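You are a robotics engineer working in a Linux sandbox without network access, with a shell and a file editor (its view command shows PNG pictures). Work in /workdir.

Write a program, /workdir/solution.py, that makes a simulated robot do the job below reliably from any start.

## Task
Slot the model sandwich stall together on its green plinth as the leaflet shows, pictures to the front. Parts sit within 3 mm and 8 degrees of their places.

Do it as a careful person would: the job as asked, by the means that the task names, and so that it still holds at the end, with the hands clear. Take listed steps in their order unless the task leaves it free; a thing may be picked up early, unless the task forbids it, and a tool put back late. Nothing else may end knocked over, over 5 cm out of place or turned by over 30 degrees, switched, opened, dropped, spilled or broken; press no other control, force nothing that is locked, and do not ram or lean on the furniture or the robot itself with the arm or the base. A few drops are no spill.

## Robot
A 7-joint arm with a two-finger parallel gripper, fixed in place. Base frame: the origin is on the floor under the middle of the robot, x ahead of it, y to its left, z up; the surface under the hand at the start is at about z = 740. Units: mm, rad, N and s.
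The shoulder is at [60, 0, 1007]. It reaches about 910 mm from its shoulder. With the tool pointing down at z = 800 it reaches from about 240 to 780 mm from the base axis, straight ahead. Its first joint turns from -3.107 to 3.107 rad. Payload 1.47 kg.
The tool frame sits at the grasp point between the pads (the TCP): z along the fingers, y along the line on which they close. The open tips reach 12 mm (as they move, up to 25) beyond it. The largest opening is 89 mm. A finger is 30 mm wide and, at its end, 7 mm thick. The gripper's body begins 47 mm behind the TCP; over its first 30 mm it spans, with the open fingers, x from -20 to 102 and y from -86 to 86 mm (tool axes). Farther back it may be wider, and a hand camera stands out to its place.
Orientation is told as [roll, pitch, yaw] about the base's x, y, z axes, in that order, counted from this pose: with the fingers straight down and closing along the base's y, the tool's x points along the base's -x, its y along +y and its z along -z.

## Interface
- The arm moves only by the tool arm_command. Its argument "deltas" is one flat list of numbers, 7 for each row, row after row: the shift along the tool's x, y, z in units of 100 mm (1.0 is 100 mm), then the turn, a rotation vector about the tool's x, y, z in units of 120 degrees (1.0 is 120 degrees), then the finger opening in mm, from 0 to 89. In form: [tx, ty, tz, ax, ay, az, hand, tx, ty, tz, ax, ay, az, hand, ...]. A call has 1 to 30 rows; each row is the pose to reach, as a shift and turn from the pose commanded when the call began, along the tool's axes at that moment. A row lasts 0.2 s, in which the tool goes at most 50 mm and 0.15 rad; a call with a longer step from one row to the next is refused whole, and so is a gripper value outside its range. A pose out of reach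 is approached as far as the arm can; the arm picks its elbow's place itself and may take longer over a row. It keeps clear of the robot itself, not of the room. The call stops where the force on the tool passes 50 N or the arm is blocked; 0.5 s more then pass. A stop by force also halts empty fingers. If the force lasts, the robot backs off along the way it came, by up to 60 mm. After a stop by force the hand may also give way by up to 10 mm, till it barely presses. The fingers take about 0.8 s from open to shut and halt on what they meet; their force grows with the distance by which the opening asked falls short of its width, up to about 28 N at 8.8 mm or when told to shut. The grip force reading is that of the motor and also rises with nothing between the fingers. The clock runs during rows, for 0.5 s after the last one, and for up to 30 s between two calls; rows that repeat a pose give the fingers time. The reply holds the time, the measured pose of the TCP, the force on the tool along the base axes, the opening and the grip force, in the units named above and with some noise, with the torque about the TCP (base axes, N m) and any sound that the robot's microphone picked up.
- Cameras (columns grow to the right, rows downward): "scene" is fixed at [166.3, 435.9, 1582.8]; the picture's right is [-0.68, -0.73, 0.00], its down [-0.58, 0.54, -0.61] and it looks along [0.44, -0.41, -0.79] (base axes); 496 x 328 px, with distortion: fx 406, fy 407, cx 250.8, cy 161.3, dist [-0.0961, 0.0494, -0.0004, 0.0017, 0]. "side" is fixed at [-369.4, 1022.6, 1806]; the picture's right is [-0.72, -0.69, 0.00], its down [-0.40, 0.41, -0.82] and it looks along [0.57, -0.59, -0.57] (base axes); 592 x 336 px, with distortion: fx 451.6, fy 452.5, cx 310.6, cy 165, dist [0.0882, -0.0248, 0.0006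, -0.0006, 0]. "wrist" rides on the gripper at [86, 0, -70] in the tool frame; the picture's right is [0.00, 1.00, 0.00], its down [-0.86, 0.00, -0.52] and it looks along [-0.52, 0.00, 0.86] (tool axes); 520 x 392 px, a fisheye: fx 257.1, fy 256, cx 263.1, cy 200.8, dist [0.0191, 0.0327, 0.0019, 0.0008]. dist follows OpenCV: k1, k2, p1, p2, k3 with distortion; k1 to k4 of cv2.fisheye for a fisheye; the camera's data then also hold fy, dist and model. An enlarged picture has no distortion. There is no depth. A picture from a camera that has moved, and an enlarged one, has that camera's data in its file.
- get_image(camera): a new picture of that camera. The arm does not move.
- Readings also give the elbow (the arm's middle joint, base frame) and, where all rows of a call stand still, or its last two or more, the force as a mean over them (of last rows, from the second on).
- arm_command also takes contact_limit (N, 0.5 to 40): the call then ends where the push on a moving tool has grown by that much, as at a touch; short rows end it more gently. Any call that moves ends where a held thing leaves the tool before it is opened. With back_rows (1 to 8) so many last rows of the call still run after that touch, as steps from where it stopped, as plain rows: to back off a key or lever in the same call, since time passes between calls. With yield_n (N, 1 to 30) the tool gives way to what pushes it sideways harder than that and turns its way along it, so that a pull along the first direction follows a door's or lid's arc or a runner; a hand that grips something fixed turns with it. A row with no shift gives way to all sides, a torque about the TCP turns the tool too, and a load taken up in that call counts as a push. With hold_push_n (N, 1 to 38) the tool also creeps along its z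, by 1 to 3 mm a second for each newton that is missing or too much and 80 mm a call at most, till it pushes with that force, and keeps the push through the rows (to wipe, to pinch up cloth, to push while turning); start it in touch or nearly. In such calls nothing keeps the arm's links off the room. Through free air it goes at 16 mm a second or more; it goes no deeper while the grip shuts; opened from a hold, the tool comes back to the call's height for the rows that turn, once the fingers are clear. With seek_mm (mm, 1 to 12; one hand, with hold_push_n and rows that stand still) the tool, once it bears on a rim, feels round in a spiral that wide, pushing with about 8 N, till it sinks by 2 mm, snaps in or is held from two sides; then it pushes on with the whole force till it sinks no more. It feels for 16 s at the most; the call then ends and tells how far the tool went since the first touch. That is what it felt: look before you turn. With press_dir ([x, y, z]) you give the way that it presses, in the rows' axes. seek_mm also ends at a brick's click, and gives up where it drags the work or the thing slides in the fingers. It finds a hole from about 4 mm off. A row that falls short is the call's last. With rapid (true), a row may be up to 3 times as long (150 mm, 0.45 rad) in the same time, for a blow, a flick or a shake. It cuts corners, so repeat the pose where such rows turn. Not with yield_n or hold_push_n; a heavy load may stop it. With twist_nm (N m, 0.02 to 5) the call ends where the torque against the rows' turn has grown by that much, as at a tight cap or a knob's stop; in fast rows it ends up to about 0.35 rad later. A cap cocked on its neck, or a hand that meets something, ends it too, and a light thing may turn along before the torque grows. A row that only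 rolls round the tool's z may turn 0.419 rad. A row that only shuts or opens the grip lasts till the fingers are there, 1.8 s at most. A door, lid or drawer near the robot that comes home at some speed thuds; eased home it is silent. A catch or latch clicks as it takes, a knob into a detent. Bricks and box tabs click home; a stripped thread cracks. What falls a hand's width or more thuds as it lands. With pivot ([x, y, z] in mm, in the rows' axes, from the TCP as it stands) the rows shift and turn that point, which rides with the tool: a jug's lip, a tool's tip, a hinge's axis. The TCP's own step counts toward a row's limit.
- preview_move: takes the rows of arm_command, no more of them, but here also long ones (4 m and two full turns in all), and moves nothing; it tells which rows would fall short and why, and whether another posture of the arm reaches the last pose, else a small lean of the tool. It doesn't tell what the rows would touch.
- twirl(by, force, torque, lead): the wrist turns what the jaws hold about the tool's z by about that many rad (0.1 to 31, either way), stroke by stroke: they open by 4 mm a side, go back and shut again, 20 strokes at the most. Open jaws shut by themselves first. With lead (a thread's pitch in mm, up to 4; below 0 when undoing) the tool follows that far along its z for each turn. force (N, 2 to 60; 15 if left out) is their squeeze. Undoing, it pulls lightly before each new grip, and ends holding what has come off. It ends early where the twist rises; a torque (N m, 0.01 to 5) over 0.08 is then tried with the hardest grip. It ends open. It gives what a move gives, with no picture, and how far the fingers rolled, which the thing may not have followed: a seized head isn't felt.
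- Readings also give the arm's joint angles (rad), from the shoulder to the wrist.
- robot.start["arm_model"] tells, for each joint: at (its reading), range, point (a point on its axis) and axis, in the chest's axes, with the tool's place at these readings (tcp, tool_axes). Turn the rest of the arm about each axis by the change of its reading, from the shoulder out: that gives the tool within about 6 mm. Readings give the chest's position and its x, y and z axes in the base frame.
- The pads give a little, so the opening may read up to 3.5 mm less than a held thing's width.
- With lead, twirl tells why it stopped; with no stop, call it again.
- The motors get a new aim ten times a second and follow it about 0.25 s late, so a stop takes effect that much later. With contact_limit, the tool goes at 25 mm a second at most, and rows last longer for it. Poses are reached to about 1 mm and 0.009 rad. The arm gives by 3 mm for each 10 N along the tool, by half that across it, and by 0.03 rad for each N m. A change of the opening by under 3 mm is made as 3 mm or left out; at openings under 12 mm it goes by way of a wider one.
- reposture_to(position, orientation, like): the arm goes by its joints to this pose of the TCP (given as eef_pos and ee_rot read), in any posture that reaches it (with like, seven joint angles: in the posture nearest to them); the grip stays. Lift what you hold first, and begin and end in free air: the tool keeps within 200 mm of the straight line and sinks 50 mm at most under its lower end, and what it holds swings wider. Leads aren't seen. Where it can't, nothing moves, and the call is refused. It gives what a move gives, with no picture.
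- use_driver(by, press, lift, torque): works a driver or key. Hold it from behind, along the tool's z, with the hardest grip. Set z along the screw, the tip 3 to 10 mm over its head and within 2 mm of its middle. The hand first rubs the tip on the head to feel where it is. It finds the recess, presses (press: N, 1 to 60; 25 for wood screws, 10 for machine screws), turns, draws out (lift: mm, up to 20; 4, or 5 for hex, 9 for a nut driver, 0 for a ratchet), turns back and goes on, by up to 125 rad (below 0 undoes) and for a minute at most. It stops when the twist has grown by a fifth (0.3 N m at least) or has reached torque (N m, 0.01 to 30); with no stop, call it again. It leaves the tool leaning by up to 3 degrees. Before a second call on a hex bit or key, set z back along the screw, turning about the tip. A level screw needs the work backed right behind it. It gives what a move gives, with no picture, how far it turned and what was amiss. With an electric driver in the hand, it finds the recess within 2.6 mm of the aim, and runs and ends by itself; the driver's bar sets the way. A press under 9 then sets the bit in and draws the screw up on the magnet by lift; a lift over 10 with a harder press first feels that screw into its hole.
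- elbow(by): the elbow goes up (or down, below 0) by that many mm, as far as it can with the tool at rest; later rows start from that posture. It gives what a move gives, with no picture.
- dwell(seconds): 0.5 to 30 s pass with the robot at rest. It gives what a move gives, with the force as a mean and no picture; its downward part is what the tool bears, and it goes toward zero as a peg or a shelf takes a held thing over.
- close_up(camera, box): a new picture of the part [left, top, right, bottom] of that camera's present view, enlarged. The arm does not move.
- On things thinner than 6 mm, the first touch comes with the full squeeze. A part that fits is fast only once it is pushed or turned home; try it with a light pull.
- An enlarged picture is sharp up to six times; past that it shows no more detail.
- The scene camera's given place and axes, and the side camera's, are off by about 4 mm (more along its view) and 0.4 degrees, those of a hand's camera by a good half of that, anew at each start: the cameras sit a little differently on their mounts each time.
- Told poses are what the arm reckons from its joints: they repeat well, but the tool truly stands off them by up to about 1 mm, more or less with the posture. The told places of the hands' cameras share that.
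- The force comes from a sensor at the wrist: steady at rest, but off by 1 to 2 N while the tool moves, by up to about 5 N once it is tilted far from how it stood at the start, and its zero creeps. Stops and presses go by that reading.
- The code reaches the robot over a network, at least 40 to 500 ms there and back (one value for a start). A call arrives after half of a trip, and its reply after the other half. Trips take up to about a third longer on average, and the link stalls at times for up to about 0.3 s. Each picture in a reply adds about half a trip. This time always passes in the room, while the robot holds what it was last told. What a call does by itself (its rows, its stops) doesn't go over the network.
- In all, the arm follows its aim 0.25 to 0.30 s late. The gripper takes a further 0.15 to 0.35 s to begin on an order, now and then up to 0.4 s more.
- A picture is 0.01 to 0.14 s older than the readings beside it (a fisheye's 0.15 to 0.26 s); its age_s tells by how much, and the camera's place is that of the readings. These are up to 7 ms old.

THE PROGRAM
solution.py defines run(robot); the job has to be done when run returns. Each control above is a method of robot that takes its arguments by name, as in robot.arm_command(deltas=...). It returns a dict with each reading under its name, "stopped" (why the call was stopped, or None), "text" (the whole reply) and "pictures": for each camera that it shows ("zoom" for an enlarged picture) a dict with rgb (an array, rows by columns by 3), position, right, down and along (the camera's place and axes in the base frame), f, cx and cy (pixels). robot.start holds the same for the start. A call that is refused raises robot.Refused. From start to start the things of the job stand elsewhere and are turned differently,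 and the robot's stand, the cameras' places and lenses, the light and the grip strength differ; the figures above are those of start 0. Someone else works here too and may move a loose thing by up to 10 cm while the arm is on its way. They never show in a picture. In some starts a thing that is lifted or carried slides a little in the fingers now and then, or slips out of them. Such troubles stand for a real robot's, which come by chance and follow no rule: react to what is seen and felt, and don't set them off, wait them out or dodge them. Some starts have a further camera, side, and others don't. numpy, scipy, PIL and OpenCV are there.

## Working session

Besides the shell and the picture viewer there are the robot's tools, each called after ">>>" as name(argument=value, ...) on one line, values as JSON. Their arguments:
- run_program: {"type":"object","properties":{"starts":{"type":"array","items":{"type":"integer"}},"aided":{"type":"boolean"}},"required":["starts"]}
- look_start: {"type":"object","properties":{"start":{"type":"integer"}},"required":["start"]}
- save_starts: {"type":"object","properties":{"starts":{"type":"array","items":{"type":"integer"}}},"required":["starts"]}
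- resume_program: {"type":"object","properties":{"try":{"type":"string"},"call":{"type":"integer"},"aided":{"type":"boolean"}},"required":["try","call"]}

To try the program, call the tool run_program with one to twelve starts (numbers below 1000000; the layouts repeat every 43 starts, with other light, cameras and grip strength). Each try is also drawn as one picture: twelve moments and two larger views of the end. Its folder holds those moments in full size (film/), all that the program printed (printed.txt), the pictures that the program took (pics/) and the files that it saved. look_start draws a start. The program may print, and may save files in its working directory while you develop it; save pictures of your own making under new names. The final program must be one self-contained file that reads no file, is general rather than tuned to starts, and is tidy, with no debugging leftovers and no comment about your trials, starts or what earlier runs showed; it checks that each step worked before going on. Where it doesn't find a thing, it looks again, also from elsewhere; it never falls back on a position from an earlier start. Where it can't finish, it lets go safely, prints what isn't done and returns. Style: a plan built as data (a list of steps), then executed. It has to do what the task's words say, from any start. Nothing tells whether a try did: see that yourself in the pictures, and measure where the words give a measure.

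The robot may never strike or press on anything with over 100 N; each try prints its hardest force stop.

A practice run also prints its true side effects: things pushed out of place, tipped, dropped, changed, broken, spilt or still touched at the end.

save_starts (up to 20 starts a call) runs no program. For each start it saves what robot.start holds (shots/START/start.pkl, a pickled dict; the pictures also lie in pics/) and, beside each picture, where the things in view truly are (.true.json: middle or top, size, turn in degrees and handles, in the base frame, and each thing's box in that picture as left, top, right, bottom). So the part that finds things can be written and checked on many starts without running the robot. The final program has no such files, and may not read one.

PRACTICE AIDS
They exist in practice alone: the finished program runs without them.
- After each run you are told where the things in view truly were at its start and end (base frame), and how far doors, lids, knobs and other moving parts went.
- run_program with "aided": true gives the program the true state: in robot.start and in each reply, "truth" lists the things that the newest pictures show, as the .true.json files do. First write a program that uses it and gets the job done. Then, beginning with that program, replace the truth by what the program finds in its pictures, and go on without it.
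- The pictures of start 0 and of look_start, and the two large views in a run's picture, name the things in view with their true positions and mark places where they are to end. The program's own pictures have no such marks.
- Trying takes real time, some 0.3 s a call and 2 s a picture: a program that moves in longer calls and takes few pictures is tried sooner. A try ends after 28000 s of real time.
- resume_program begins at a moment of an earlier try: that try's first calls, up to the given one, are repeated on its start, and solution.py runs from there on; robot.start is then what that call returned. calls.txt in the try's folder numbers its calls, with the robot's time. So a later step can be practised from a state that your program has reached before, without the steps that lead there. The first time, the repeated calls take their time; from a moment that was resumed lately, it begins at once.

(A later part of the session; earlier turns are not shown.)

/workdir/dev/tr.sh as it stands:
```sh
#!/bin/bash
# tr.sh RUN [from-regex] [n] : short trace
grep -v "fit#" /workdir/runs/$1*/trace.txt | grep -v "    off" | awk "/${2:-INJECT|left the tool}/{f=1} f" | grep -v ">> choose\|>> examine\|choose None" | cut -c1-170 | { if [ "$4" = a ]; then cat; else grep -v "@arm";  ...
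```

>>> run_program(starts=[2,4,10,16,21,23,26,30,32,40,41,3], aided=true)

```text
start 2: the program ran to its end; ended at 2254 s after 1007 calls; force stops 0; side effects: none; picture: runs/033_start2/film.png
truly, at the start (base frame, mm): stall back wall middle [685.0, 265.0, 788.0], turned -90.0 degrees; stall side wall middle [600.0, 305.0, 791.0], turned -90.0 degrees; stall side wall middle [685.0, -175.0, 791.0], turned -90.0 degrees; dotted stall panel middle [600.0, -135.0, 770.0], turned -90.0 degrees; model chalkboard middle [515.0, -80.0, 771.0], turned -90.0 degrees; dark tree half middle [685.0, -100.0, 787.0], turned -90.0 degrees; stall counter middle [680.0, -10.0, 769.0], turned -90.0 degrees; striped stall roof middle [679.0, 117.0, 774.0], turned -90.0 degrees; stall sign middle [515.0, 265.0, 767.0], turned -90.0 degrees; pale tree half middle [600.0, 225.0, 780.0], turned -90.0 degrees; model table middle [515.0, -130.0, 764.0], turned -90.0 degrees; model parasol middle [515.0, -188.0, 783.0], turned -90.0 degrees; blue napkin middle [594.0, -408.0, 764.0], its own corners [[649.0, -351.0, 779.0], [585.0, -361.0, 753.0], [542.0, -510.0, 773.0], [672.0, -435.0, 754.0]], 25% lying open; stall plinth middle [550.0, 65.0, 764.0], turned -90.0 degrees
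truly, at the end (base frame, mm): stall back wall middle [598.0, 105.0, 804.0], turned -90.0 degrees; stall side wall middle [572.0, 149.0, 807.0], turned 0.0 degrees; stall side wall middle [572.0, 56.0, 807.0], turned 0.0 degrees; dotted stall panel middle [548.0, 105.0, 786.0], turned -90.0 degrees; model chalkboard middle [508.0, 143.0, 787.0], turned -91.0 degrees; dark tree half middle [578.0, -1.0, 803.0], turned -90.0 degrees; stall counter middle [548.0, 104.0, 807.0], turned -91.0 degrees; striped stall roof middle [567.0, 100.0, 848.0], turned -90.0 degrees; stall sign middle [568.0, 101.0, 870.0], turned -89.0 degrees; pale tree half middle [579.0, -1.0, 808.0], turned 180.0 degrees; model table middle [520.0, 7.0, 780.0], turned 15.0 degrees; model parasol middle [520.0, 7.0, 817.0], turned -61.0 degrees; stall plinth middle [550.0, 65.0, 764.0], turned -90.0 degrees; stall parts board middle [595.0, 65.0, 756.0], turned -90.0 degrees; stall leaflet middle [861.0, 67.0, 873.0], turned -93.0 degrees
Trouble: the arm stopped on its way (dropped for practice).
Trouble: the arm stopped on its way (dropped for practice).
solution.py:1505: RuntimeWarning: invalid value encountered in arccos
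  return np.degrees(np.arccos(min(1.0, -(poses[:, 2] @ grip.hand[:, 2]).min())))
Trouble: the arm stopped on its way (dropped for practice).
Trouble: the arm stopped on its way (stopped in row 28: the held thing left the tool; the commanded pose is now the measured one).
Trouble: the arm stopped on its way (stopped in row 16: the held thing left the tool; the commanded pose is now the measured one).
Trouble: the dotted panel has slipped out.
Trouble: the arm stopped on its way (dropped for practice).
Trouble: the sign does not go in.
Trouble: the sign does not go in.
Trouble: the sign does not go in.
Trouble: the sign does not go in.
The stall is complete.
calls 1007 time 2254.1 pics 196 cpu 316

start 4: the program ran to its end; ended at 823 s after 268 calls; force stops 0; side effects: none; picture: runs/033_start4/film.png
truly, at the start (base frame, mm): stall back wall middle [685.0, 215.0, 788.0], turned -90.0 degrees; stall side wall middle [600.0, 255.0, 791.0], turned -90.0 degrees; stall side wall middle [685.0, -225.0, 791.0], turned -90.0 degrees; dotted stall panel middle [600.0, -185.0, 770.0], turned -90.0 degrees; model chalkboard middle [515.0, -130.0, 771.0], turned -90.0 degrees; dark tree half middle [685.0, -150.0, 787.0], turned -90.0 degrees; stall counter middle [680.0, -60.0, 769.0], turned -90.0 degrees; striped stall roof middle [679.0, 67.0, 774.0], turned -90.0 degrees; stall sign middle [515.0, 215.0, 767.0], turned -90.0 degrees; pale tree half middle [600.0, 175.0, 780.0], turned -90.0 degrees; model table middle [515.0, -180.0, 764.0], turned -90.0 degrees; model parasol middle [515.0, -238.0, 783.0], turned -90.0 degrees
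truly, at the end (base frame, mm): stall back wall middle [595.0, 54.0, 804.0], turned -90.0 degrees; stall side wall middle [571.0, 101.0, 807.0], turned -180.0 degrees; stall side wall middle [570.0, 7.0, 807.0], turned -180.0 degrees; dotted stall panel middle [547.0, 54.0, 786.0], turned -90.0 degrees; model chalkboard middle [515.0, -130.0, 771.0], turned -90.0 degrees; dark tree half middle [685.0, -150.0, 787.0], turned -90.0 degrees; stall counter middle [592.0, 23.0, 849.0], turned -90.0 degrees; striped stall roof middle [679.0, 67.0, 774.0], turned -90.0 degrees; stall sign middle [515.0, 215.0, 767.0], turned -90.0 degrees; pale tree half middle [600.0, 175.0, 780.0], turned -90.0 degrees; model table middle [515.0, -180.0, 764.0], turned -90.0 degrees; model parasol middle [515.0, -238.0, 783.0], turned -90.0 degrees; stall plinth middle [549.0, 14.0, 764.0], turned -90.0 degrees; stall parts board middle [595.0, 15.0, 756.0], turned -90.0 degrees; stall leaflet middle [871.0, -22.0, 873.0], turned -89.0 degrees
Trouble: the arm stopped on its way (dropped for practice).
Trouble: the arm stopped on its way (dropped for practice).
Trouble: there is no way to hold the counter.
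Not fitted: counter, roof, sign, dark tree, pale tree, table, parasol, chalkboard.
calls 268 time 822.5 pics 86 cpu 258

start 10: the program ran to its end; ended at 484 s after 201 calls; force stops 0; side effects: none; picture: runs/033_start10/film.png
truly, at the start (base frame, mm): stall back wall middle [735.0, 265.0, 788.0], turned -90.0 degrees; stall side wall middle [650.0, 305.0, 791.0], turned -90.0 degrees; stall side wall middle [735.0, -175.0, 791.0], turned -90.0 degrees; dotted stall panel middle [650.0, -135.0, 770.0], turned -90.0 degrees; model chalkboard middle [565.0, -80.0, 771.0], turned -90.0 degrees; dark tree half middle [735.0, -100.0, 787.0], turned -90.0 degrees; stall counter middle [730.0, -10.0, 769.0], turned -90.0 degrees; striped stall roof middle [729.0, 117.0, 774.0], turned -90.0 degrees; stall sign middle [565.0, 265.0, 767.0], turned -90.0 degrees; pale tree half middle [650.0, 225.0, 780.0], turned -90.0 degrees; model table middle [565.0, -130.0, 764.0], turned -90.0 degrees; model parasol middle [565.0, -188.0, 783.0], turned -90.0 degrees; stall plinth middle [600.0, 65.0, 764.0], turned -90.0 degrees
truly, at the end (base frame, mm): stall back wall middle [646.0, 105.0, 804.0], turned -90.0 degrees; stall side wall middle [624.0, 152.0, 807.0], turned -1.0 degrees; stall side wall middle [623.0, 59.0, 807.0], turned 179.0 degrees; dotted stall panel middle [599.0, 105.0, 786.0], turned -91.0 degrees; model chalkboard middle [565.0, -80.0, 771.0], turned -90.0 degrees; dark tree half middle [735.0, -100.0, 787.0], turned -90.0 degrees; stall counter middle [600.0, 105.0, 807.0], turned -91.0 degrees; striped stall roof middle [618.0, 106.0, 848.0], turned -91.0 degrees; stall sign middle [607.0, 204.0, 757.0], turned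 -90.0 degrees; pale tree half middle [650.0, 225.0, 780.0], turned -90.0 degrees; model table middle [565.0, -130.0, 764.0], turned -90.0 degrees; model parasol middle [565.0, -188.0, 783.0], turned -90.0 degrees; stall plinth middle [601.0, 65.0, 764.0], turned -91.0 degrees; stall parts board middle [645.0, 65.0, 756.0], turned -90.0 degrees; stall leaflet middle [903.0, 46.0, 873.0], turned -90.0 degrees
Trouble: the arm stopped on its way (dropped for practice).
Trouble: the arm stopped on its way (dropped for practice).
Trouble: there is no way to hold the sign.
Not fitted: sign, dark tree, pale tree, table, parasol, chalkboard.
calls 201 time 484.0 pics 61 cpu 109

start 16: the program ran to its end; ended at 377 s after 148 calls; force stops 0; side effects: none; picture: runs/033_start16/film.png
truly, at the start (base frame, mm): stall back wall middle [685.0, 215.0, 788.0], turned -90.0 degrees; stall side wall middle [600.0, 255.0, 791.0], turned -90.0 degrees; stall side wall middle [685.0, -225.0, 791.0], turned -90.0 degrees; dotted stall panel middle [600.0, -185.0, 770.0], turned -90.0 degrees; model chalkboard middle [515.0, -130.0, 771.0], turned -90.0 degrees; dark tree half middle [685.0, -150.0, 787.0], turned -90.0 degrees; stall counter middle [680.0, -60.0, 769.0], turned -90.0 degrees; striped stall roof middle [679.0, 67.0, 774.0], turned -90.0 degrees; stall sign middle [515.0, 215.0, 767.0], turned -90.0 degrees; pale tree half middle [600.0, 175.0, 780.0], turned -90.0 degrees; model table middle [515.0, -180.0, 764.0], turned -90.0 degrees; model parasol middle [515.0, -238.0, 783.0], turned -90.0 degrees; stall plinth middle [550.0, 15.0, 764.0], turned -90.0 degrees; stall parts board middle [595.0, 15.0, 756.0], turned -90.0 degrees
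truly, at the end (base frame, mm): stall back wall middle [595.0, 51.0, 804.0], turned -90.0 degrees; stall side wall middle [572.0, 98.0, 807.0], turned 180.0 degrees; stall side wall middle [572.0, 5.0, 807.0], turned 179.0 degrees; dotted stall panel middle [548.0, 51.0, 786.0], turned -90.0 degrees; model chalkboard middle [515.0, -130.0, 771.0], turned -90.0 degrees; dark tree half middle [685.0, -150.0, 787.0], turned -90.0 degrees; stall counter middle [549.0, 51.0, 807.0], turned -90.0 degrees; striped stall roof middle [645.0, 61.0, 769.0], turned -92.0 degrees; stall sign middle [515.0, 215.0, 767.0], turned -90.0 degrees; pale tree half middle [600.0, 175.0, 780.0], turned -90.0 degrees; model table middle [515.0, -180.0, 764.0], turned -90.0 degrees; model parasol middle [516.0, -238.0, 783.0], turned -90.0 degrees; stall plinth middle [550.0, 12.0, 764.0], turned -90.0 degrees; stall parts board middle [595.0, 15.0, 756.0], turned -90.0 degrees; stall leaflet middle [857.0, -32.0, 873.0], turned -92.0 degrees
Trouble: the arm stopped on its way (dropped for practice).
Trouble: there is no way to hold the roof.
Not fitted: roof, sign, dark tree, pale tree, table, parasol, chalkboard.
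calls 148 time 377.2 pics 42 cpu 66

start 21: the program ran to its end; ended at 662 s after 254 calls; force stops 0; side effects: none; picture: runs/033_start21/film.png
truly, at the start (base frame, mm): stall back wall middle [685.0, 415.0, 788.0], turned -90.0 degrees; stall side wall middle [600.0, 455.0, 791.0], turned -90.0 degrees; stall side wall middle [685.0, -25.0, 791.0], turned -90.0 degrees; dotted stall panel middle [600.0, 15.0, 770.0], turned -90.0 degrees; model chalkboard middle [515.0, 70.0, 771.0], turned -90.0 degrees; dark tree half middle [685.0, 50.0, 787.0], turned -90.0 degrees; stall counter middle [680.0, 140.0, 769.0], turned -90.0 degrees; striped stall roof middle [679.0, 267.0, 774.0], turned -90.0 degrees; stall sign middle [515.0, 415.0, 767.0], turned -90.0 degrees; pale tree half middle [600.0, 375.0, 780.0], turned -90.0 degrees; model table middle [515.0, 20.0, 764.0], turned -90.0 degrees; model parasol middle [498.0, -62.0, 765.0], turned 100.0 degrees; stall plinth middle [550.0, 215.0, 764.0], turned -90.0 degrees; stall parts board middle [595.0, 215.0, 756.0], turned -90.0 degrees
truly, at the end (base frame, mm): stall back wall middle [595.0, 255.0, 804.0], turned -90.0 degrees; stall side wall middle [572.0, 302.0, 807.0], turned 180.0 degrees; stall side wall middle [572.0, 209.0, 807.0], turned 0.0 degrees; dotted stall panel middle [548.0, 255.0, 786.0], turned -90.0 degrees; model chalkboard middle [515.0, 70.0, 771.0], turned -90.0 degrees; dark tree half middle [685.0, 50.0, 787.0], turned -90.0 degrees; stall counter middle [548.0, 254.0, 807.0], turned -90.0 degrees; striped stall roof middle [640.0, 304.0, 768.0], turned -90.0 degrees; stall sign middle [515.0, 415.0, 767.0], turned -90.0 degrees; pale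 tree half middle [600.0, 375.0, 780.0], turned -90.0 degrees; model table middle [515.0, 20.0, 764.0], turned -90.0 degrees; model parasol middle [498.0, -62.0, 765.0], turned 100.0 degrees; stall plinth middle [550.0, 215.0, 764.0], turned -90.0 degrees; stall parts board middle [595.0, 215.0, 756.0], turned -90.0 degrees; stall leaflet middle [852.0, 204.0, 873.0], turned -93.0 degrees
Trouble: the arm stopped on its way (dropped for practice).
Trouble: the arm stopped on its way (dropped for practice).
Trouble: there is no place to put the counter down.
Trouble: the arm stopped on its way (dropped for practice).
Trouble: there is no way to hold the roof.
Not fitted: roof, sign, dark tree, pale tree, table, parasol, chalkboard.
calls 254 time 662.3 pics 73 cpu 425

start 23: the program ran to its end; ended at 948 s after 408 calls; force stops 0; side effects: none; picture: runs/033_start23/film.png
truly, at the start (base frame, mm): stall back wall middle [685.0, 265.0, 788.0], turned -90.0 degrees; stall side wall middle [600.0, 305.0, 791.0], turned -90.0 degrees; stall side wall middle [685.0, -175.0, 791.0], turned -90.0 degrees; dotted stall panel middle [600.0, -135.0, 770.0], turned -90.0 degrees; model chalkboard middle [515.0, -80.0, 771.0], turned -90.0 degrees; dark tree half middle [685.0, -100.0, 787.0], turned -90.0 degrees; stall counter middle [680.0, -10.0, 769.0], turned -90.0 degrees; striped stall roof middle [679.0, 117.0, 774.0], turned -90.0 degrees; stall sign middle [515.0, 265.0, 767.0], turned -90.0 degrees; pale tree half middle [600.0, 225.0, 780.0], turned -90.0 degrees; model table middle [515.0, -130.0, 764.0], turned -90.0 degrees; model parasol middle [515.0, -188.0, 783.0], turned -90.0 degrees; stall plinth middle [550.0, 65.0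, 764.0], turned -90.0 degrees; stall parts board middle [595.0, 65.0, 756.0], turned -90.0 degrees
truly, at the end (base frame, mm): stall back wall middle [595.0, 104.0, 804.0], turned -90.0 degrees; stall side wall middle [572.0, 151.0, 807.0], turned 180.0 degrees; stall side wall middle [572.0, 60.0, 807.0], turned 180.0 degrees; dotted stall panel middle [548.0, 104.0, 786.0], turned -90.0 degrees; model chalkboard middle [515.0, -80.0, 771.0], turned -90.0 degrees; dark tree half middle [685.0, -100.0, 787.0], turned -90.0 degrees; stall counter middle [523.0, 105.0, 775.0], turned -90.0 degrees; striped stall roof middle [680.0, 117.0, 774.0], turned -90.0 degrees; stall sign middle [515.0, 265.0, 767.0], turned -90.0 degrees; pale tree half middle [600.0, 225.0, 780.0], turned -90.0 degrees; model table middle [515.0, -130.0, 764.0], turned -90.0 degrees; model parasol middle [515.0, -188.0, 783.0], turned -90.0 degrees; stall plinth middle [550.0, 64.0, 764.0], turned -90.0 degrees; stall parts board middle [595.0, 65.0, 756.0], turned -90.0 degrees; stall leaflet middle [860.0, 58.0, 873.0], turned -88.0 degrees
Trouble: the arm stopped on its way (dropped for practice).
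Trouble: the back wall is not where it was.
Trouble: the arm stopped on its way (dropped for practice).
Trouble: the arm stopped on its way (dropped for practice).
Trouble: the arm stopped on its way (dropped for practice).
Trouble: there is no way to hold the counter.
Not fitted: counter, roof, sign, dark tree, pale tree, table, parasol, chalkboard.
calls 408 time 948.0 pics 98 cpu 192

start 26: the program ran to its end; ended at 594 s after 236 calls; force stops 0; side effects: none; picture: runs/033_start26/film.png
truly, at the start (base frame, mm): stall back wall middle [685.0, 315.0, 788.0], turned -90.0 degrees; stall side wall middle [600.0, 355.0, 791.0], turned -90.0 degrees; stall side wall middle [685.0, -125.0, 791.0], turned -90.0 degrees; dotted stall panel middle [600.0, -85.0, 770.0], turned -90.0 degrees; model chalkboard middle [515.0, -30.0, 771.0], turned -90.0 degrees; dark tree half middle [685.0, -50.0, 787.0], turned -90.0 degrees; stall counter middle [680.0, 40.0, 769.0], turned -90.0 degrees; striped stall roof middle [679.0, 167.0, 774.0], turned -90.0 degrees; stall sign middle [515.0, 315.0, 767.0], turned -90.0 degrees; pale tree half middle [600.0, 275.0, 780.0], turned -90.0 degrees; model table middle [369.0, 46.0, 753.0], turned -12.0 degrees; model parasol middle [509.0, -173.0, 765.0], turned -54.0 degrees; stall plinth middle [550.0, 115.0, 764.0], turned -90.0 degrees; stall parts board middle [595.0, 115.0, 756.0], turned -90.0 degrees
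truly, at the end (base frame, mm): stall back wall middle [596.0, 154.0, 804.0], turned -91.0 degrees; stall side wall middle [574.0, 201.0, 807.0], turned 180.0 degrees; stall side wall middle [573.0, 108.0, 807.0], turned 179.0 degrees; dotted stall panel middle [550.0, 155.0, 786.0], turned -90.0 degrees; model chalkboard middle [515.0, -30.0, 771.0], turned -90.0 degrees; dark tree half middle [685.0, -50.0, 787.0], turned -90.0 degrees; stall counter middle [521.0, 138.0, 775.0], turned -100.0 degrees; striped stall roof middle [679.0, 167.0, 774.0], turned -90.0 degrees; stall sign middle [515.0, 315.0, 767.0], turned -90.0 degrees; pale tree half middle [600.0, 275.0, 780.0], turned -90.0 degrees; model table middle [369.0, 46.0, 753.0], turned -12.0 degrees; model parasol middle [509.0, -173.0, 765.0], turned -54.0 degrees; stall plinth middle [551.0, 115.0, 764.0], turned -90.0 degrees; stall parts board middle [595.0, 115.0, 756.0], turned -90.0 degrees; stall leaflet middle [859.0, 102.0, 873.0], turned -87.0 degrees
Trouble: the arm stopped on its way (dropped for practice).
Trouble: the arm stopped on its way (dropped for practice).
solution.py:1505: RuntimeWarning: invalid value encountered in arccos
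  return np.degrees(np.arccos(min(1.0, -(poses[:, 2] @ grip.hand[:, 2]).min())))
Trouble: the arm stopped on its way (dropped for practice).
Trouble: there is no way to hold the counter.
Not fitted: counter, roof, sign, dark tree, pale tree, table, parasol, chalkboard.
calls 236 time 593.5 pics 74 cpu 156

start 30: the program ran to its end; ended at 729 s after 324 calls; force stops 0; side effects: none; picture: runs/033_start30/film.png
truly, at the start (base frame, mm): stall back wall middle [735.0, 365.0, 788.0], turned -90.0 degrees; stall side wall middle [650.0, 405.0, 791.0], turned -90.0 degrees; stall side wall middle [735.0, -75.0, 791.0], turned -90.0 degrees; dotted stall panel middle [650.0, -35.0, 770.0], turned -90.0 degrees; model chalkboard middle [565.0, 20.0, 771.0], turned -90.0 degrees; dark tree half middle [735.0, 0.0, 787.0], turned -90.0 degrees; stall counter middle [730.0, 90.0, 769.0], turned -90.0 degrees; striped stall roof middle [729.0, 217.0, 774.0], turned -90.0 degrees; stall sign middle [565.0, 365.0, 767.0], turned -90.0 degrees; pale tree half middle [650.0, 325.0, 780.0], turned -90.0 degrees; model table middle [443.0, 186.0, 758.0], turned 28.0 degrees; model parasol middle [430.0, -69.0, 772.0], turned -118.0 degrees; stall plinth middle [600.0, 165.0, 764.0], turned -90.0 degrees; stall parts board middle [645.0, 165.0, 756.0], turned -90.0 degrees
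truly, at the end (base frame, mm): stall back wall middle [735.0, 364.0, 798.0], turned 90.0 degrees; stall side wall middle [650.0, 405.0, 791.0], turned -90.0 degrees; stall side wall middle [735.0, -75.0, 791.0], turned -90.0 degrees; dotted stall panel middle [650.0, -35.0, 770.0], turned -90.0 degrees; model chalkboard middle [565.0, 20.0, 771.0], turned -90.0 degrees; dark tree half middle [735.0, 0.0, 787.0], turned -90.0 degrees; stall counter middle [730.0, 90.0, 769.0], turned -90.0 degrees; striped stall roof middle [741.0, 217.0, 776.0], turned -92.0 degrees; stall sign middle [565.0, 365.0, 767.0], turned -90.0 degrees; pale tree half middle [650.0, 326.0, 780.0], turned -90.0 degrees; model table middle [443.0, 186.0, 758.0], turned 28.0 degrees; model parasol middle [430.0, -69.0, 772.0], turned -118.0 degrees; stall plinth middle [600.0, 165.0, 764.0], turned -90.0 degrees; stall parts board middle [645.0, 165.0, 756.0], turned -90.0 degrees; stall leaflet middle [916.0, 166.0, 873.0], turned -91.0 degrees
Trouble: the arm stopped on its way (dropped for practice).
Trouble: no grip on the back wall lets it go in.
Not fitted: back wall, left wall, right wall, dotted panel, counter, roof, sign, dark tree, pale tree, table, parasol, chalkboard.
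calls 324 time 729.5 pics 82 cpu 191

start 32: the program ran to its end; ended at 968 s after 396 calls; force stops 0; side effects: none; picture: runs/033_start32/film.png
truly, at the start (base frame, mm): stall back wall middle [685.0, 315.0, 788.0], turned -90.0 degrees; stall side wall middle [600.0, 355.0, 791.0], turned -90.0 degrees; stall side wall middle [685.0, -125.0, 791.0], turned -90.0 degrees; dotted stall panel middle [600.0, -85.0, 770.0], turned -90.0 degrees; model chalkboard middle [515.0, -30.0, 771.0], turned -90.0 degrees; dark tree half middle [685.0, -50.0, 787.0], turned -90.0 degrees; stall counter middle [680.0, 40.0, 769.0], turned -90.0 degrees; striped stall roof middle [679.0, 167.0, 774.0], turned -90.0 degrees; stall sign middle [515.0, 315.0, 767.0], turned -90.0 degrees; pale tree half middle [600.0, 275.0, 780.0], turned -90.0 degrees; model table middle [515.0, -80.0, 764.0], turned -90.0 degrees; model parasol middle [515.0, -138.0, 783.0], turned -90.0 degrees; stall plinth middle [550.0, 115.0, 764.0], turned -90.0 degrees; stall parts board middle [595.0, 115.0, 756.0], turned -90.0 degrees; blue napkin middle [594.0, -357.0, 764.0], its own corners [[649.0, -301.0, 779.0], [585.0, -311.0, 753.0], [542.0, -460.0, 773.0], [672.0, -385.0, 754.0]], 25% lying open
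truly, at the end (base frame, mm): stall back wall middle [596.0, 154.0, 804.0], turned -90.0 degrees; stall side wall middle [572.0, 201.0, 807.0], turned 180.0 degrees; stall side wall middle [572.0, 108.0, 807.0], turned -180.0 degrees; dotted stall panel middle [549.0, 154.0, 786.0], turned -90.0 degrees; model chalkboard middle [509.0, 193.0, 787.0], turned -90.0 degrees; dark tree half middle [578.0, 48.0, 803.0], turned -90.0 degrees; stall counter middle [549.0, 154.0, 807.0], turned -90.0 degrees; striped stall roof middle [568.0, 155.0, 848.0], turned -90.0 degrees; stall sign middle [569.0, 154.0, 870.0], turned -90.0 degrees; pale tree half middle [578.0, 48.0, 808.0], turned 180.0 degrees; model table middle [520.0, 57.0, 780.0], turned 30.0 degrees; model parasol middle [521.0, 57.0, 818.0], turned -165.0 degrees; stall plinth middle [550.0, 115.0, 764.0], turned -90.0 degrees; stall parts board middle [595.0, 115.0, 756.0], turned -90.0 degrees; stall leaflet middle [858.0, 143.0, 873.0], turned -92.0 degrees
Trouble: the arm stopped on its way (dropped for practice).
solution.py:1505: RuntimeWarning: invalid value encountered in arccos
  return np.degrees(np.arccos(min(1.0, -(poses[:, 2] @ grip.hand[:, 2]).min())))
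Trouble: the arm stopped on its way (dropped for practice).
Trouble: the arm stopped on its way (dropped for practice).
Trouble: the arm stopped on its way (dropped for practice).
The stall is complete.
calls 396 time 967.9 pics 114 cpu 178

start 40: the program ran to its end; ended at 995 s after 413 calls; force stops 0; side effects: stall front is still touched; picture: runs/033_start40/film.png
truly, at the start (base frame, mm): stall back wall middle [685.0, 315.0, 788.0], turned -90.0 degrees; stall side wall middle [600.0, 355.0, 791.0], turned -90.0 degrees; stall side wall middle [685.0, -125.0, 791.0], turned -90.0 degrees; dotted stall panel middle [600.0, -85.0, 770.0], turned -90.0 degrees; model chalkboard middle [515.0, -30.0, 771.0], turned -90.0 degrees; dark tree half middle [685.0, -50.0, 787.0], turned -90.0 degrees; stall counter middle [680.0, 40.0, 769.0], turned -90.0 degrees; striped stall roof middle [679.0, 167.0, 774.0], turned -90.0 degrees; stall sign middle [515.0, 315.0, 767.0], turned -90.0 degrees; pale tree half middle [600.0, 275.0, 780.0], turned -90.0 degrees; model table middle [515.0, -80.0, 764.0], turned -90.0 degrees; model parasol middle [515.0, -138.0, 783.0], turned -90.0 degrees; stall plinth middle [550.0, 115.0, 764.0], turned -90.0 degrees; stall parts board middle [595.0, 115.0, 756.0], turned -90.0 degrees
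truly, at the end (base frame, mm): stall back wall middle [619.0, 160.0, 804.0], turned -87.0 degrees; stall side wall middle [593.0, 206.0, 807.0], turned -177.0 degrees; stall side wall middle [597.0, 113.0, 807.0], turned -177.0 degrees; dotted stall panel middle [550.0, 115.0, 973.0], turned 90.0 degrees; model chalkboard middle [515.0, -30.0, 771.0], turned -90.0 degrees; dark tree half middle [683.0, -50.0, 787.0], turned -90.0 degrees; stall counter middle [361.0, 180.0, 743.0], turned -90.0 degrees; striped stall roof middle [679.0, 167.0, 774.0], turned -90.0 degrees; stall sign middle [515.0, 315.0, 767.0], turned -90.0 degrees; pale tree half middle [600.0, 275.0, 780.0], turned -90.0 degrees; model table middle [515.0, -80.0, 764.0], turned -90.0 degrees; model parasol middle [515.0, -138.0, 783.0], turned -90.0 degrees; stall plinth middle [576.0, 119.0, 764.0], turned -87.0 degrees; stall parts board middle [595.0, 115.0, 756.0], turned -90.0 degrees; stall leaflet middle [849.0, 156.0, 873.0], turned -93.0 degrees
Trouble: the arm stopped on its way (dropped for practice).
Trouble: the arm stopped on its way (dropped for practice).
solution.py:1505: RuntimeWarning: invalid value encountered in arccos
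  return np.degrees(np.arccos(min(1.0, -(poses[:, 2] @ grip.hand[:, 2]).min())))
Trouble: the arm stopped on its way (dropped for practice).
Trouble: the counter does not go in.
Trouble: the plinth is not where it was.
 self.parent is None else self.parent.pose_given(known) @ self.local
                                                  ~~~~~~~~~~~~~~~~~~~~~~~~~~~~~~^~~~~~~~~~~~
ValueError: matmul: Input operand 0 does not have enough dimensions (has 0, gufunc core with signature (n?,k),(k,m?)->(n?,m?) requires 1)

calls 413 time 994.6 pics 102 cpu 205

start 41: the program ran to its end; ended at 1308 s after 374 calls; force stops 0; side effects: none; picture: runs/033_start41/film.png
truly, at the start (base frame, mm): stall back wall middle [735.0, 365.0, 788.0], turned -90.0 degrees; stall side wall middle [650.0, 405.0, 791.0], turned -90.0 degrees; stall side wall middle [735.0, -75.0, 791.0], turned -90.0 degrees; dotted stall panel middle [650.0, -35.0, 770.0], turned -90.0 degrees; model chalkboard middle [565.0, 20.0, 771.0], turned -90.0 degrees; dark tree half middle [735.0, 0.0, 787.0], turned -90.0 degrees; stall counter middle [730.0, 90.0, 769.0], turned -90.0 degrees; striped stall roof middle [729.0, 217.0, 774.0], turned -90.0 degrees; stall sign middle [565.0, 365.0, 767.0], turned -90.0 degrees; pale tree half middle [650.0, 325.0, 780.0], turned -90.0 degrees; model table middle [565.0, -30.0, 764.0], turned -90.0 degrees; model parasol middle [565.0, -88.0, 783.0], turned -90.0 degrees; stall plinth middle [600.0, 165.0, 764.0], turned -90.0 degrees; stall parts board middle [645.0, 165.0, 756.0], turned -90.0 degrees
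truly, at the end (base frame, mm): stall back wall middle [645.0, 205.0, 804.0], turned -90.0 degrees; stall side wall middle [622.0, 252.0, 807.0], turned 0.0 degrees; stall side wall middle [780.0, -42.0, 756.0], turned -82.0 degrees; dotted stall panel middle [650.0, -35.0, 770.0], turned -90.0 degrees; model chalkboard middle [565.0, 20.0, 771.0], turned -90.0 degrees; dark tree half middle [735.0, 0.0, 787.0], turned -90.0 degrees; stall counter middle [730.0, 90.0, 769.0], turned -90.0 degrees; striped stall roof middle [729.0, 217.0, 774.0], turned -90.0 degrees; stall sign middle [565.0, 365.0, 767.0], turned -90.0 degrees; pale tree half middle [650.0, 325.0, 780.0], turned -90.0 degrees; model table middle [565.0, -30.0, 764.0], turned -90.0 degrees; model parasol middle [565.0, -88.0, 783.0], turned -90.0 degrees; stall plinth middle [600.0, 165.0, 764.0], turned -90.0 degrees; stall parts board middle [645.0, 165.0, 756.0], turned -90.0 degrees; stall leaflet middle [921.0, 138.0, 873.0], turned -90.0 degrees
Trouble: the arm stopped on its way (dropped for practice).
Trouble: the arm stopped on its way (dropped for practice).
Trouble: the arm stopped on its way (dropped for practice).
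Trouble: the right wall was not found.
Not fitted: right wall, dotted panel, counter, roof, sign, dark tree, pale tree, table, parasol, chalkboard.
calls 374 time 1307.9 pics 140 cpu 508

start 3: the program ran to its end; ended at 755 s after 381 calls; force stops 0; side effects: none; picture: runs/033_start3/film.png
truly, at the start (base frame, mm): stall back wall middle [735.0, 365.0, 788.0], turned -90.0 degrees; stall side wall middle [650.0, 405.0, 791.0], turned -90.0 degrees; stall side wall middle [735.0, -75.0, 791.0], turned -90.0 degrees; dotted stall panel middle [650.0, -35.0, 770.0], turned -90.0 degrees; model chalkboard middle [565.0, 20.0, 771.0], turned -90.0 degrees; dark tree half middle [735.0, 0.0, 787.0], turned -90.0 degrees; stall counter middle [730.0, 90.0, 769.0], turned -90.0 degrees; striped stall roof middle [729.0, 217.0, 774.0], turned -90.0 degrees; stall sign middle [565.0, 365.0, 767.0], turned -90.0 degrees; pale tree half middle [650.0, 325.0, 780.0], turned -90.0 degrees; model table middle [565.0, -30.0, 764.0], turned -90.0 degrees; model parasol middle [529.0, -113.0, 765.0], turned 29.0 degrees; stall plinth middle [600.0, 165.0, 764.0], turned -90.0 degrees; stall parts board middle [645.0, 165.0, 756.0], turned -90.0 degrees
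truly, at the end (base frame, mm): stall back wall middle [735.0, 365.0, 798.0], turned 90.0 degrees; stall side wall middle [650.0, 405.0, 791.0], turned -90.0 degrees; stall side wall middle [735.0, -75.0, 791.0], turned -90.0 degrees; dotted stall panel middle [650.0, -35.0, 770.0], turned -90.0 degrees; model chalkboard middle [565.0, 20.0, 771.0], turned -90.0 degrees; dark tree half middle [735.0, 0.0, 787.0], turned -90.0 degrees; stall counter middle [730.0, 90.0, 769.0], turned -90.0 degrees; striped stall roof middle [729.0, 217.0, 774.0], turned -90.0 degrees; stall sign middle [565.0, 365.0, 767.0], turned -90.0 degrees; pale tree half middle [650.0, 325.0, 780.0], turned -90.0 degrees; model table middle [565.0, -30.0, 764.0], turned -90.0 degrees; model parasol middle [529.0, -113.0, 765.0], turned 29.0 degrees; stall plinth middle [600.0, 165.0, 764.0], turned -90.0 degrees; stall parts board middle [645.0, 165.0, 756.0], turned -90.0 degrees; stall leaflet middle [910.0, 160.0, 873.0], turned -92.0 degrees
Trouble: the arm stopped on its way (dropped for practice).
Trouble: the back wall does not go in.
solution.py:1505: RuntimeWarning: invalid value encountered in arccos
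  return np.degrees(np.arccos(min(1.0, -(poses[:, 2] @ grip.hand[:, 2]).min())))
Trouble: no grip on the back wall lets it go in.
Not fitted: back wall, left wall, right wall, dotted panel, counter, roof, sign, dark tree, pale tree, table, parasol, chalkboard.
calls 381 time 754.6 pics 80 cpu 203
```

```bash
cd /workdir; cat /tmp/o1.txt | cut -c1-200; for s in 2 4 10; do echo "=== $s"; dev/tr.sh 033_start$s/ "INJECT" 75 | grep -v "snap\|>> sight\|>> check\|PATTERN\|>> recover" | cut -c1-190; done
```

```text
sign {'E!': 4, 'EdEpF!': 1, 'EpF!': 5} 46
    pale tree layout 26 i 0 [ 45. -39.  18.   3. 126. 126.] [47. -4. 18.] <there is no way to hol>
    pale tree layout 31 i 9 [  4.  65.   2. -49.  94. -94.] [33. 44.  2.] <there is no way to hol>
pale tree {'<there is no way to hol>': 2, 'EdE!': 7, 'EdEdE!': 1} 67
    table layout 42 i 3 [ 221.  -70.   27.  135. -119.   -0.] [221. -70.  18.] <there is no way to hol>
table {'F!': 5, 'FdF!': 4, '<there is no way to hol>': 1} 78
    parasol layout 19 i 0 [121. -47.   1.  67.   6.   8.] [126. -82.  16.] <there is no way to hol>
    parasol layout 18 i 7 [ 148. -129.   63.   52. -152.  -50.] [ 134. -111.   32.] <there is no way to hol>
    parasol layout 1 i 8 [  55.  -77.   79.   22. -165.  -54.] [ 49. -55.  48.] <there is no way to hol>
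parasol {'<there is no way to hol>': 3, 'FdF!': 4, 'F!': 3} 74
    chalkboard layout 16 i 2 [-40. -63.  18. -51. -92.  92.] [-53. -71.  18.] <there is no way to hol>
    chalkboard layout 11 i 3 [  17.  -84.   18.  -39.  103. -103.] [ 27. -95.  18.] <there is no way to hol>
    chalkboard layout 22 i 7 [-30. -77.  18.  79.  51.  51.] [-17. -83.  18.] <there is no way to hol>
    chalkboard layout 41 i 9 [ -6. -99.  18.  45. -98. -98.] [-17. -89.  18.] <there is no way to hol>
chalkboard {'EdEpF!': 1, 'EdEdE!': 1, '<there is no way to hol>': 4, 'EpF!': 2, 'E!': 1, 'EdE!': 1} 337
=== 2
=== 4
=== 10grep: /workdir/runs/033_start2/*/trace.txt: No such file or directory
grep: /workdir/runs/033_start4/*/trace.txt: No such file or directory
grep: /workdir/runs/033_start10/*/trace.txt: No such file or directory
```

```bash
cd /workdir && sed -i 's#runs/$1\*/#runs/$1/#' dev/tr.sh; for s in 2; do echo "=== $s"; dev/tr.sh 033_start$s "INJECT" 400 | grep -v "snap\|>> sight\|>> check\|PATTERN\|>> recover\|<< examine" | cut -c1-170 | awk '/TRUTH/{if(t++>1)next} !/TRUTH/{t=0} 1' | head -130; done
```

```text
=== 2
[33 90] INJECT DROP back wall [586.12 103.7  828.75]
[34 92] PRINT Trouble: the arm stopped on its way (dropped for practice).
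[36 97] >> find back wall
[45 121] << find (array([632.22, 103.32, 775.45]), 87, []) cpu 18.9
[45 121] << choose (array([ 42.99, -26.58,  37.  ,  84.92,  35.18,  35.18]), 74) cpu 0.3
[45 121] >> pick back wall
[55 156] @elb 1 by=200 [636.2  58.7 820.2] [  3.9  45.1 -87.3] F [ 0.8 -1.3 -0.1] g 73.9 13.8 j3 0.496  out of reach, approached as far as the arm can: row 1
[58 166]    TRUTH back wall* true[677. 264. 824.] y-90.0 t78 err[ 0.2 -0.6  0.3]
[59 166]    TRUTH back wall* true[677. 264. 824.] y-90.0 t78 err[-0.  -0.6 -0.2]
[61 173]    let go: off [1.83 1.11 1.21 0.33 0.14 0.06]
[63 178] >> find back wall
[68 195] << find (array([685.3 , 263.54, 799.33]), 76, []) cpu 4.8
[68 195] << choose (array([ 42.99, -26.58,  37.  ,  84.92,  35.18,  35.18]), 74) cpu 0.4
[68 195] >> pick back wall
[76 226] >> put_down back wall
[81 251]    TRUTH back wall* true[361. 267. 781.] y30.0 t49 err[-0.2 -1.1 -0.9]
[82 251]    TRUTH back wall* true[361. 267. 781.] y30.0 t49 err[-0.1 -1.1 -0.3]
[83 255]    let go: off [-0.13 -0.06  0.26  0.44  0.23 -0.47]
[85 260] >> find back wall
[91 278] << find (array([356.28, 275.21, 741.44]), 90, [(array([179., 320.]), 92), (array([184., 465.]), 34)]) cpu 5.7
[91 278] << choose (array([ -42.99,  -26.58,   37.  ,  -41.77, -100.84,  100.84]), 74) cpu 0.6
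[91 278] >> pick back wall
[102 321]    TRUTH back wall* true[679. 265. 823.] y-73.0 t78 err[-1.4 -0.1  1.9]
[103 321]    TRUTH back wall* true[679. 265. 824.] y-73.0 t78 err[-1.5 -0.5  0.3]
[119 348]    let go: off [-1.67  0.5   0.16  0.04  0.07 -0.14]
[121 353] >> find back wall
[122 355] @elb 1 by=200 [637.2 276.1 874. ] [-16.1 -41.1  10.2] F [-0.5 -0.1  0.4] g 86.4 0.1 j3 2.213  out of reach, approached as far as the arm can: row 1
[123 356] @elb 1 by=200 [637.2 275.9 873.9] [-16.2 -41.1  10.2] F [-0.7  0.   0.1] g 86.4 0.1 j3 2.211  out of reach, approached as far as the arm can: row 1
[128 375] @elb 1 by=200 [686.1 249.2 926.6] [  0.3 -12.1  90. ] F [ 0.1 -0.6  0.2] g 86.4 0.1 j3 0.209  out of reach, approached as far as the arm can: row 1
[130 379] << find (array([685.37, 265.81, 798.97]), 76, [(array([179., 320.]), 92), (array([184., 465.]), 34)]) cpu 5.4
[130 379] << choose (array([-12.02,   0.  ,  72.02,   0.  , -45.  ,   0.  ]), 3) cpu 0.5
[130 379] >> pick back wall
[137 404] @elb 1 by=200 [685.  229.1 843.4] [ -0.7  31.  -91.2] F [-0.2 -1.1  0.2] g 3.2 20.9 j3 0.333  out of reach, approached as far as the arm can: row 1
[139 411]    TRUTH back wall* true[586. 105. 828.] y-90.0 t0 err[-0.2 -0.3 -0.3]
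[140 411]    TRUTH back wall* true[586. 105. 827.] y-90.0 t0 err[-0.1 -0.8  1.1]
[142 418]    let go: off [-0.29  0.14  1.12  0.32 -0.19 -0.22]
[146 423] << choose (array([-0.,  0., 80.,  0., -0.,  0.]), 3) cpu 0.3
[146 423] >> pick left wall
[154 450] INJECT DROP left wall [581.87 205.26 883.1 ]
[155 452] PRINT Trouble: the arm stopped on its way (dropped for practice).
[157 456] >> find left wall
[159 460]    TRUTH right wall true[533. 211. 757.] y-61.0 t90 err[ 151.1 -386.7   33.3]
[161 466]    TRUTH right wall true[533. 211. 757.] y-61.0 t90 err[ 151.1 -386.7   33.3]
[171 503] << find (array([533.07, 210.1 , 757.65]), 90, [(array([179., 320.]), 92), (array([184., 465.]), 34)]) cpu 22.0
[171 503] << choose (array([-20.49,  26.58,  37.  , -84.92, -35.18,  35.18]), 74) cpu 0.4
[171 503] >> pick left wall
[182 540]    TRUTH left wall* true[677. 252. 799.] y-91.0 t103 err[0.3 0.  0.5]
[183 540]    TRUTH left wall* true[677. 252. 799.] y-91.0 t103 err[ 0.1 -0.   0.6]
[190 554]    let go: off [-3.57 -0.04 -0.75  0.28 -0.06  0.35]
[192 559] >> find left wall
[194 565]    TRUTH right wall true[684. 252. 774.] y-90.0 t104 err[  -0.4 -427.6   16.3]
[196 573]    TRUTH right wall true[684. 252. 774.] y-90.0 t104 err[  -0.4 -427.6   16.3]
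[197 573] << find (array([684.94, 250.88, 774.45]), 105, [(array([179., 320.]), 92), (array([184., 465.]), 34)]) cpu 6.1
[197 573] << choose (array([ -29.15,    0.  ,   43.33,   -0.  , -105.  ,   -0.  ]), 3) cpu 0.6
[197 573] >> pick left wall
[209 627]    TRUTH left wall* true[677. 277. 799.] y90.0 t102 err[-0.1 -0.6  0.7]
[210 627]    TRUTH left wall* true[677. 277. 799.] y90.0 t102 err[-0.3 -0.6  0.8]
[231 662]    let go: off [-2.89 -0.31 -0.41 -0.22  0.09 -0.2 ]
[233 667] >> find left wall
[236 676]    TRUTH right wall true[684. 276. 774.] y90.0 t103 err[  -0.8 -451.7   16.3]
[238 682]    TRUTH right wall true[684. 276. 774.] y90.0 t103 err[  -0.8 -451.7   16.3]
[239 682] << find (array([684.76, 275.59, 774.06]), 103, [(array([179., 320.]), 92), (array([184., 465.]), 34)]) cpu 5.9
[239 682] << choose (array([-22.02,   0.  ,  47.02,   0.  , -45.  ,   0.  ]), 3) cpu 0.5
[239 682] >> pick left wall
[247 709] @elb 1 by=200 [685.  258.7 816.7] [ -0.1  57.8 -90.2] F [ 0.  -1.6 -0.5] g 2.9 20.5 j3 0.358  out of reach, approached as far as the arm can: row 1
[250 726]    TRUTH left wall* true[569. 166. 831.] y0.0 t0 err[-0.1 -0.8  0.3]
[251 726]    TRUTH left wall* true[569. 166. 831.] y0.0 t0 err[-0.1 -0.3  0.1]
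[253 734]    let go: off [-0.41 -0.02  0.39 -0.19 -0.06  0.51]
[257 739] << choose (array([-0.,  0., 80.,  0., -0.,  0.]), 3) cpu 1.2
[257 739] >> pick right wall
[266 769] INJECT DROP right wall [639.32 -47.96 897.77]
[267 772] PRINT Trouble: the arm stopped on its way (dropped for practice).
[269 776] >> find right wall
[271 779]    TRUTH left wall true[623. -76. 766.] y-126.0 t83 err[-50.2 226.3  41. ]
[273 788]    TRUTH left wall true[623. -76. 766.] y-126.0 t83 err[-50.2 226.3  41. ]
[278 803] << find (array([623.08, -76.78, 765.52]), 83, [(array([179., 320.]), 92), (array([184., 465.]), 34)]) cpu 20.2
[278 803] << choose (array([  0.  ,  28.55,  12.  , -69.28, -69.28, -69.28]), 42) cpu 0.3
[278 803] >> pick right wall
[286 833] >> put_down right wall
[287 840] PRINT Trouble: the arm stopped on its way (stopped in row 28: the held thing left the tool; the commanded pose is now the measured one).
[289 845] >> find right wall
[291 850]    TRUTH left wall true[361. -79. 741.] y-114.0 t90 err[211.8 229.3  66. ]
[292 859] @elb 1 by=200 [357.2 -84.4 988.8] [  0.1   0.  -90.2] F [0.2 0.  0.1] g 36.8 0.0 j3 -0.284  out of reach, approached as far as the arm can: row 1
[294 861]    TRUTH left wall true[361. -79. 741.] y-114.0 t90 err[211.8 229.3  66. ]
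[296 866]    TRUTH left wall true[361. -79. 741.] y-114.0 t90 err[211.8 229.3  66. ]
[297 866] << find (array([360.6 , -79.81, 741.04]), 90, [(array([179., 320.]), 92), (array([184., 465.]), 34)]) cpu 12.6
[297 866] << choose (array([-20.49,  26.58,  37.  , -84.92, -35.18,  35.18]), 74) cpu 0.2
[297 866] >> pick right wall
[308 901]    TRUTH right wall* true[676. 253. 799.] y-78.0 t102 err[-0.5 -0.2  0.1]
[309 901]    TRUTH right wall* true[676. 253. 799.] y-78.0 t102 err[-0.8 -0.1  0.5]
[311 908]    let go: off [-2.85 -0.69 -0.54 -0.03  0.07 -0.1 ]
[313 913] >> find right wall
[315 919]    TRUTH left wall true[684. 252. 774.] y-90.0 t104 err[-111.2 -101.7   33. ]
[317 926]    TRUTH left wall true[684. 252. 774.] y-90.0 t104 err[-111.2 -101.7   33. ]
[318 926] << find (array([684.29, 252.05, 773.42]), 104, [(array([179., 320.]), 92), (array([184., 465.]), 34)]) cpu 5.2
[318 926] << choose (array([ -29.15,    0.  ,   43.33,   -0.  , -105.  ,   -0.  ]), 3) cpu 0.4
[318 926] >> pick right wall
[325 951] PRINT Trouble: the arm stopped on its way (stopped in row 16: the held thing left the tool; the commanded pose is now the measured one).
[327 955] >> find right wall
[329 961]    TRUTH left wall true[695. 251. 777.] y156.0 t90 err[-122.2 -100.7   30. ]
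[331 968]    TRUTH left wall true[695. 251. 777.] y156.0 t90 err[-122.2 -100.7   30. ]
[334 976] << find (array([694.85, 250.54, 777.06]), 90, [(array([179., 320.]), 92), (array([184., 465.]), 34)]) cpu 12.3
[334 976] << choose (array([-13.02,  -0.  ,  73.93, -76.07,  -0.  , 163.14]), 3) cpu 0.5
[334 976] >> pick right wall
[344 1024]    TRUTH right wall* true[568.  46. 828.] y0.0 t1 err[ 0.5 -0.3  2.8]
[345 1024]    TRUTH right wall* true[568.  46. 828.] y0.0 t1 err[ 0.2 -0.4  2.8]
[347 1031]    let go: off [ 0.54  0.05 -0.41  0.05  0.07  0.04]
[351 1036] << choose (array([-0.,  0., 49.,  0., -0.,  0.]), 3) cpu 0.7
[351 1036] >> pick dotted panel
[357 1055] PRINT Trouble: the dotted panel has slipped out.
[359 1059] >> find dotted panel
[360 1061] @elb 1 by=200 [ 600.2 -135.7  858.7] [  0.2   0.2 -89.9] F [-0.3 -0.2  0.2] g 0.0 19.6 j3 0.389  out of reach, approached as far as the arm can: row 1
[365 1069] << find (array([ 599.53, -135.67,  769.96]), 0, [(array([179., 320.]), 92), (array([184., 465.]), 34)]) cpu 5.4
[365 1069] << choose (array([-0.,  0., 49.,  0., -0.,  0.]), 3) cpu 0.6
[365 1069] >> pick dotted panel
[374 1100]    TRUTH dotted panel* true[539. 106. 811.] y-90.0 t0 err[-0.6 -0.8 -0. ]
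[375 1100]    TRUTH dotted panel* true[539. 106. 811.] y-90.0 t0 err[-0.4 -0.8 -0. ]
[380 1111]    let go: off [ 0.36  0.44 -0.03 -0.32  0.   -0.29]
[384 1116] << choose (array([-0.,  0., 22.,  0., -0.,  0.]), 24) cpu 0.4
[384 1116] >> pick counter
[392 1139]    TRUTH counter* true[524. 105. 829.] y-90.0 t1 err[ 0.2 -0.7 -0.6]
[393 1139]    TRUTH counter* true[524. 105. 829.] y-90.0 t1 err[ 0.5 -1.  -0.7]
[395 1147]    let go: off [-0.45  0.94  0.11  0.68  0.23 -0.2 ]
[399 1152] << choose (array([-0.,  0., 30.,  0., -0.,  0.]), 13) cpu 0.3
[399 1152] >> pick roof
[407 1173]    TRUTH roof* true[522. 105. 866.] y-91.0 t0 err[-0.1 -0.5  2.9]
[408 1173]    TRUTH roof* true[522. 105. 866.] y-91.0 t0 err[ 0.1 -0.7  2.6]
[410 1182]    let go: off [-0.42 -0.01  0.32  0.31 -0.03  0.06]
[414 1188] << choose (array([-0.,  0., 37.,  0., -0.,  0.]), 3) cpu 0.2
[414 1188] >> pick sign
```

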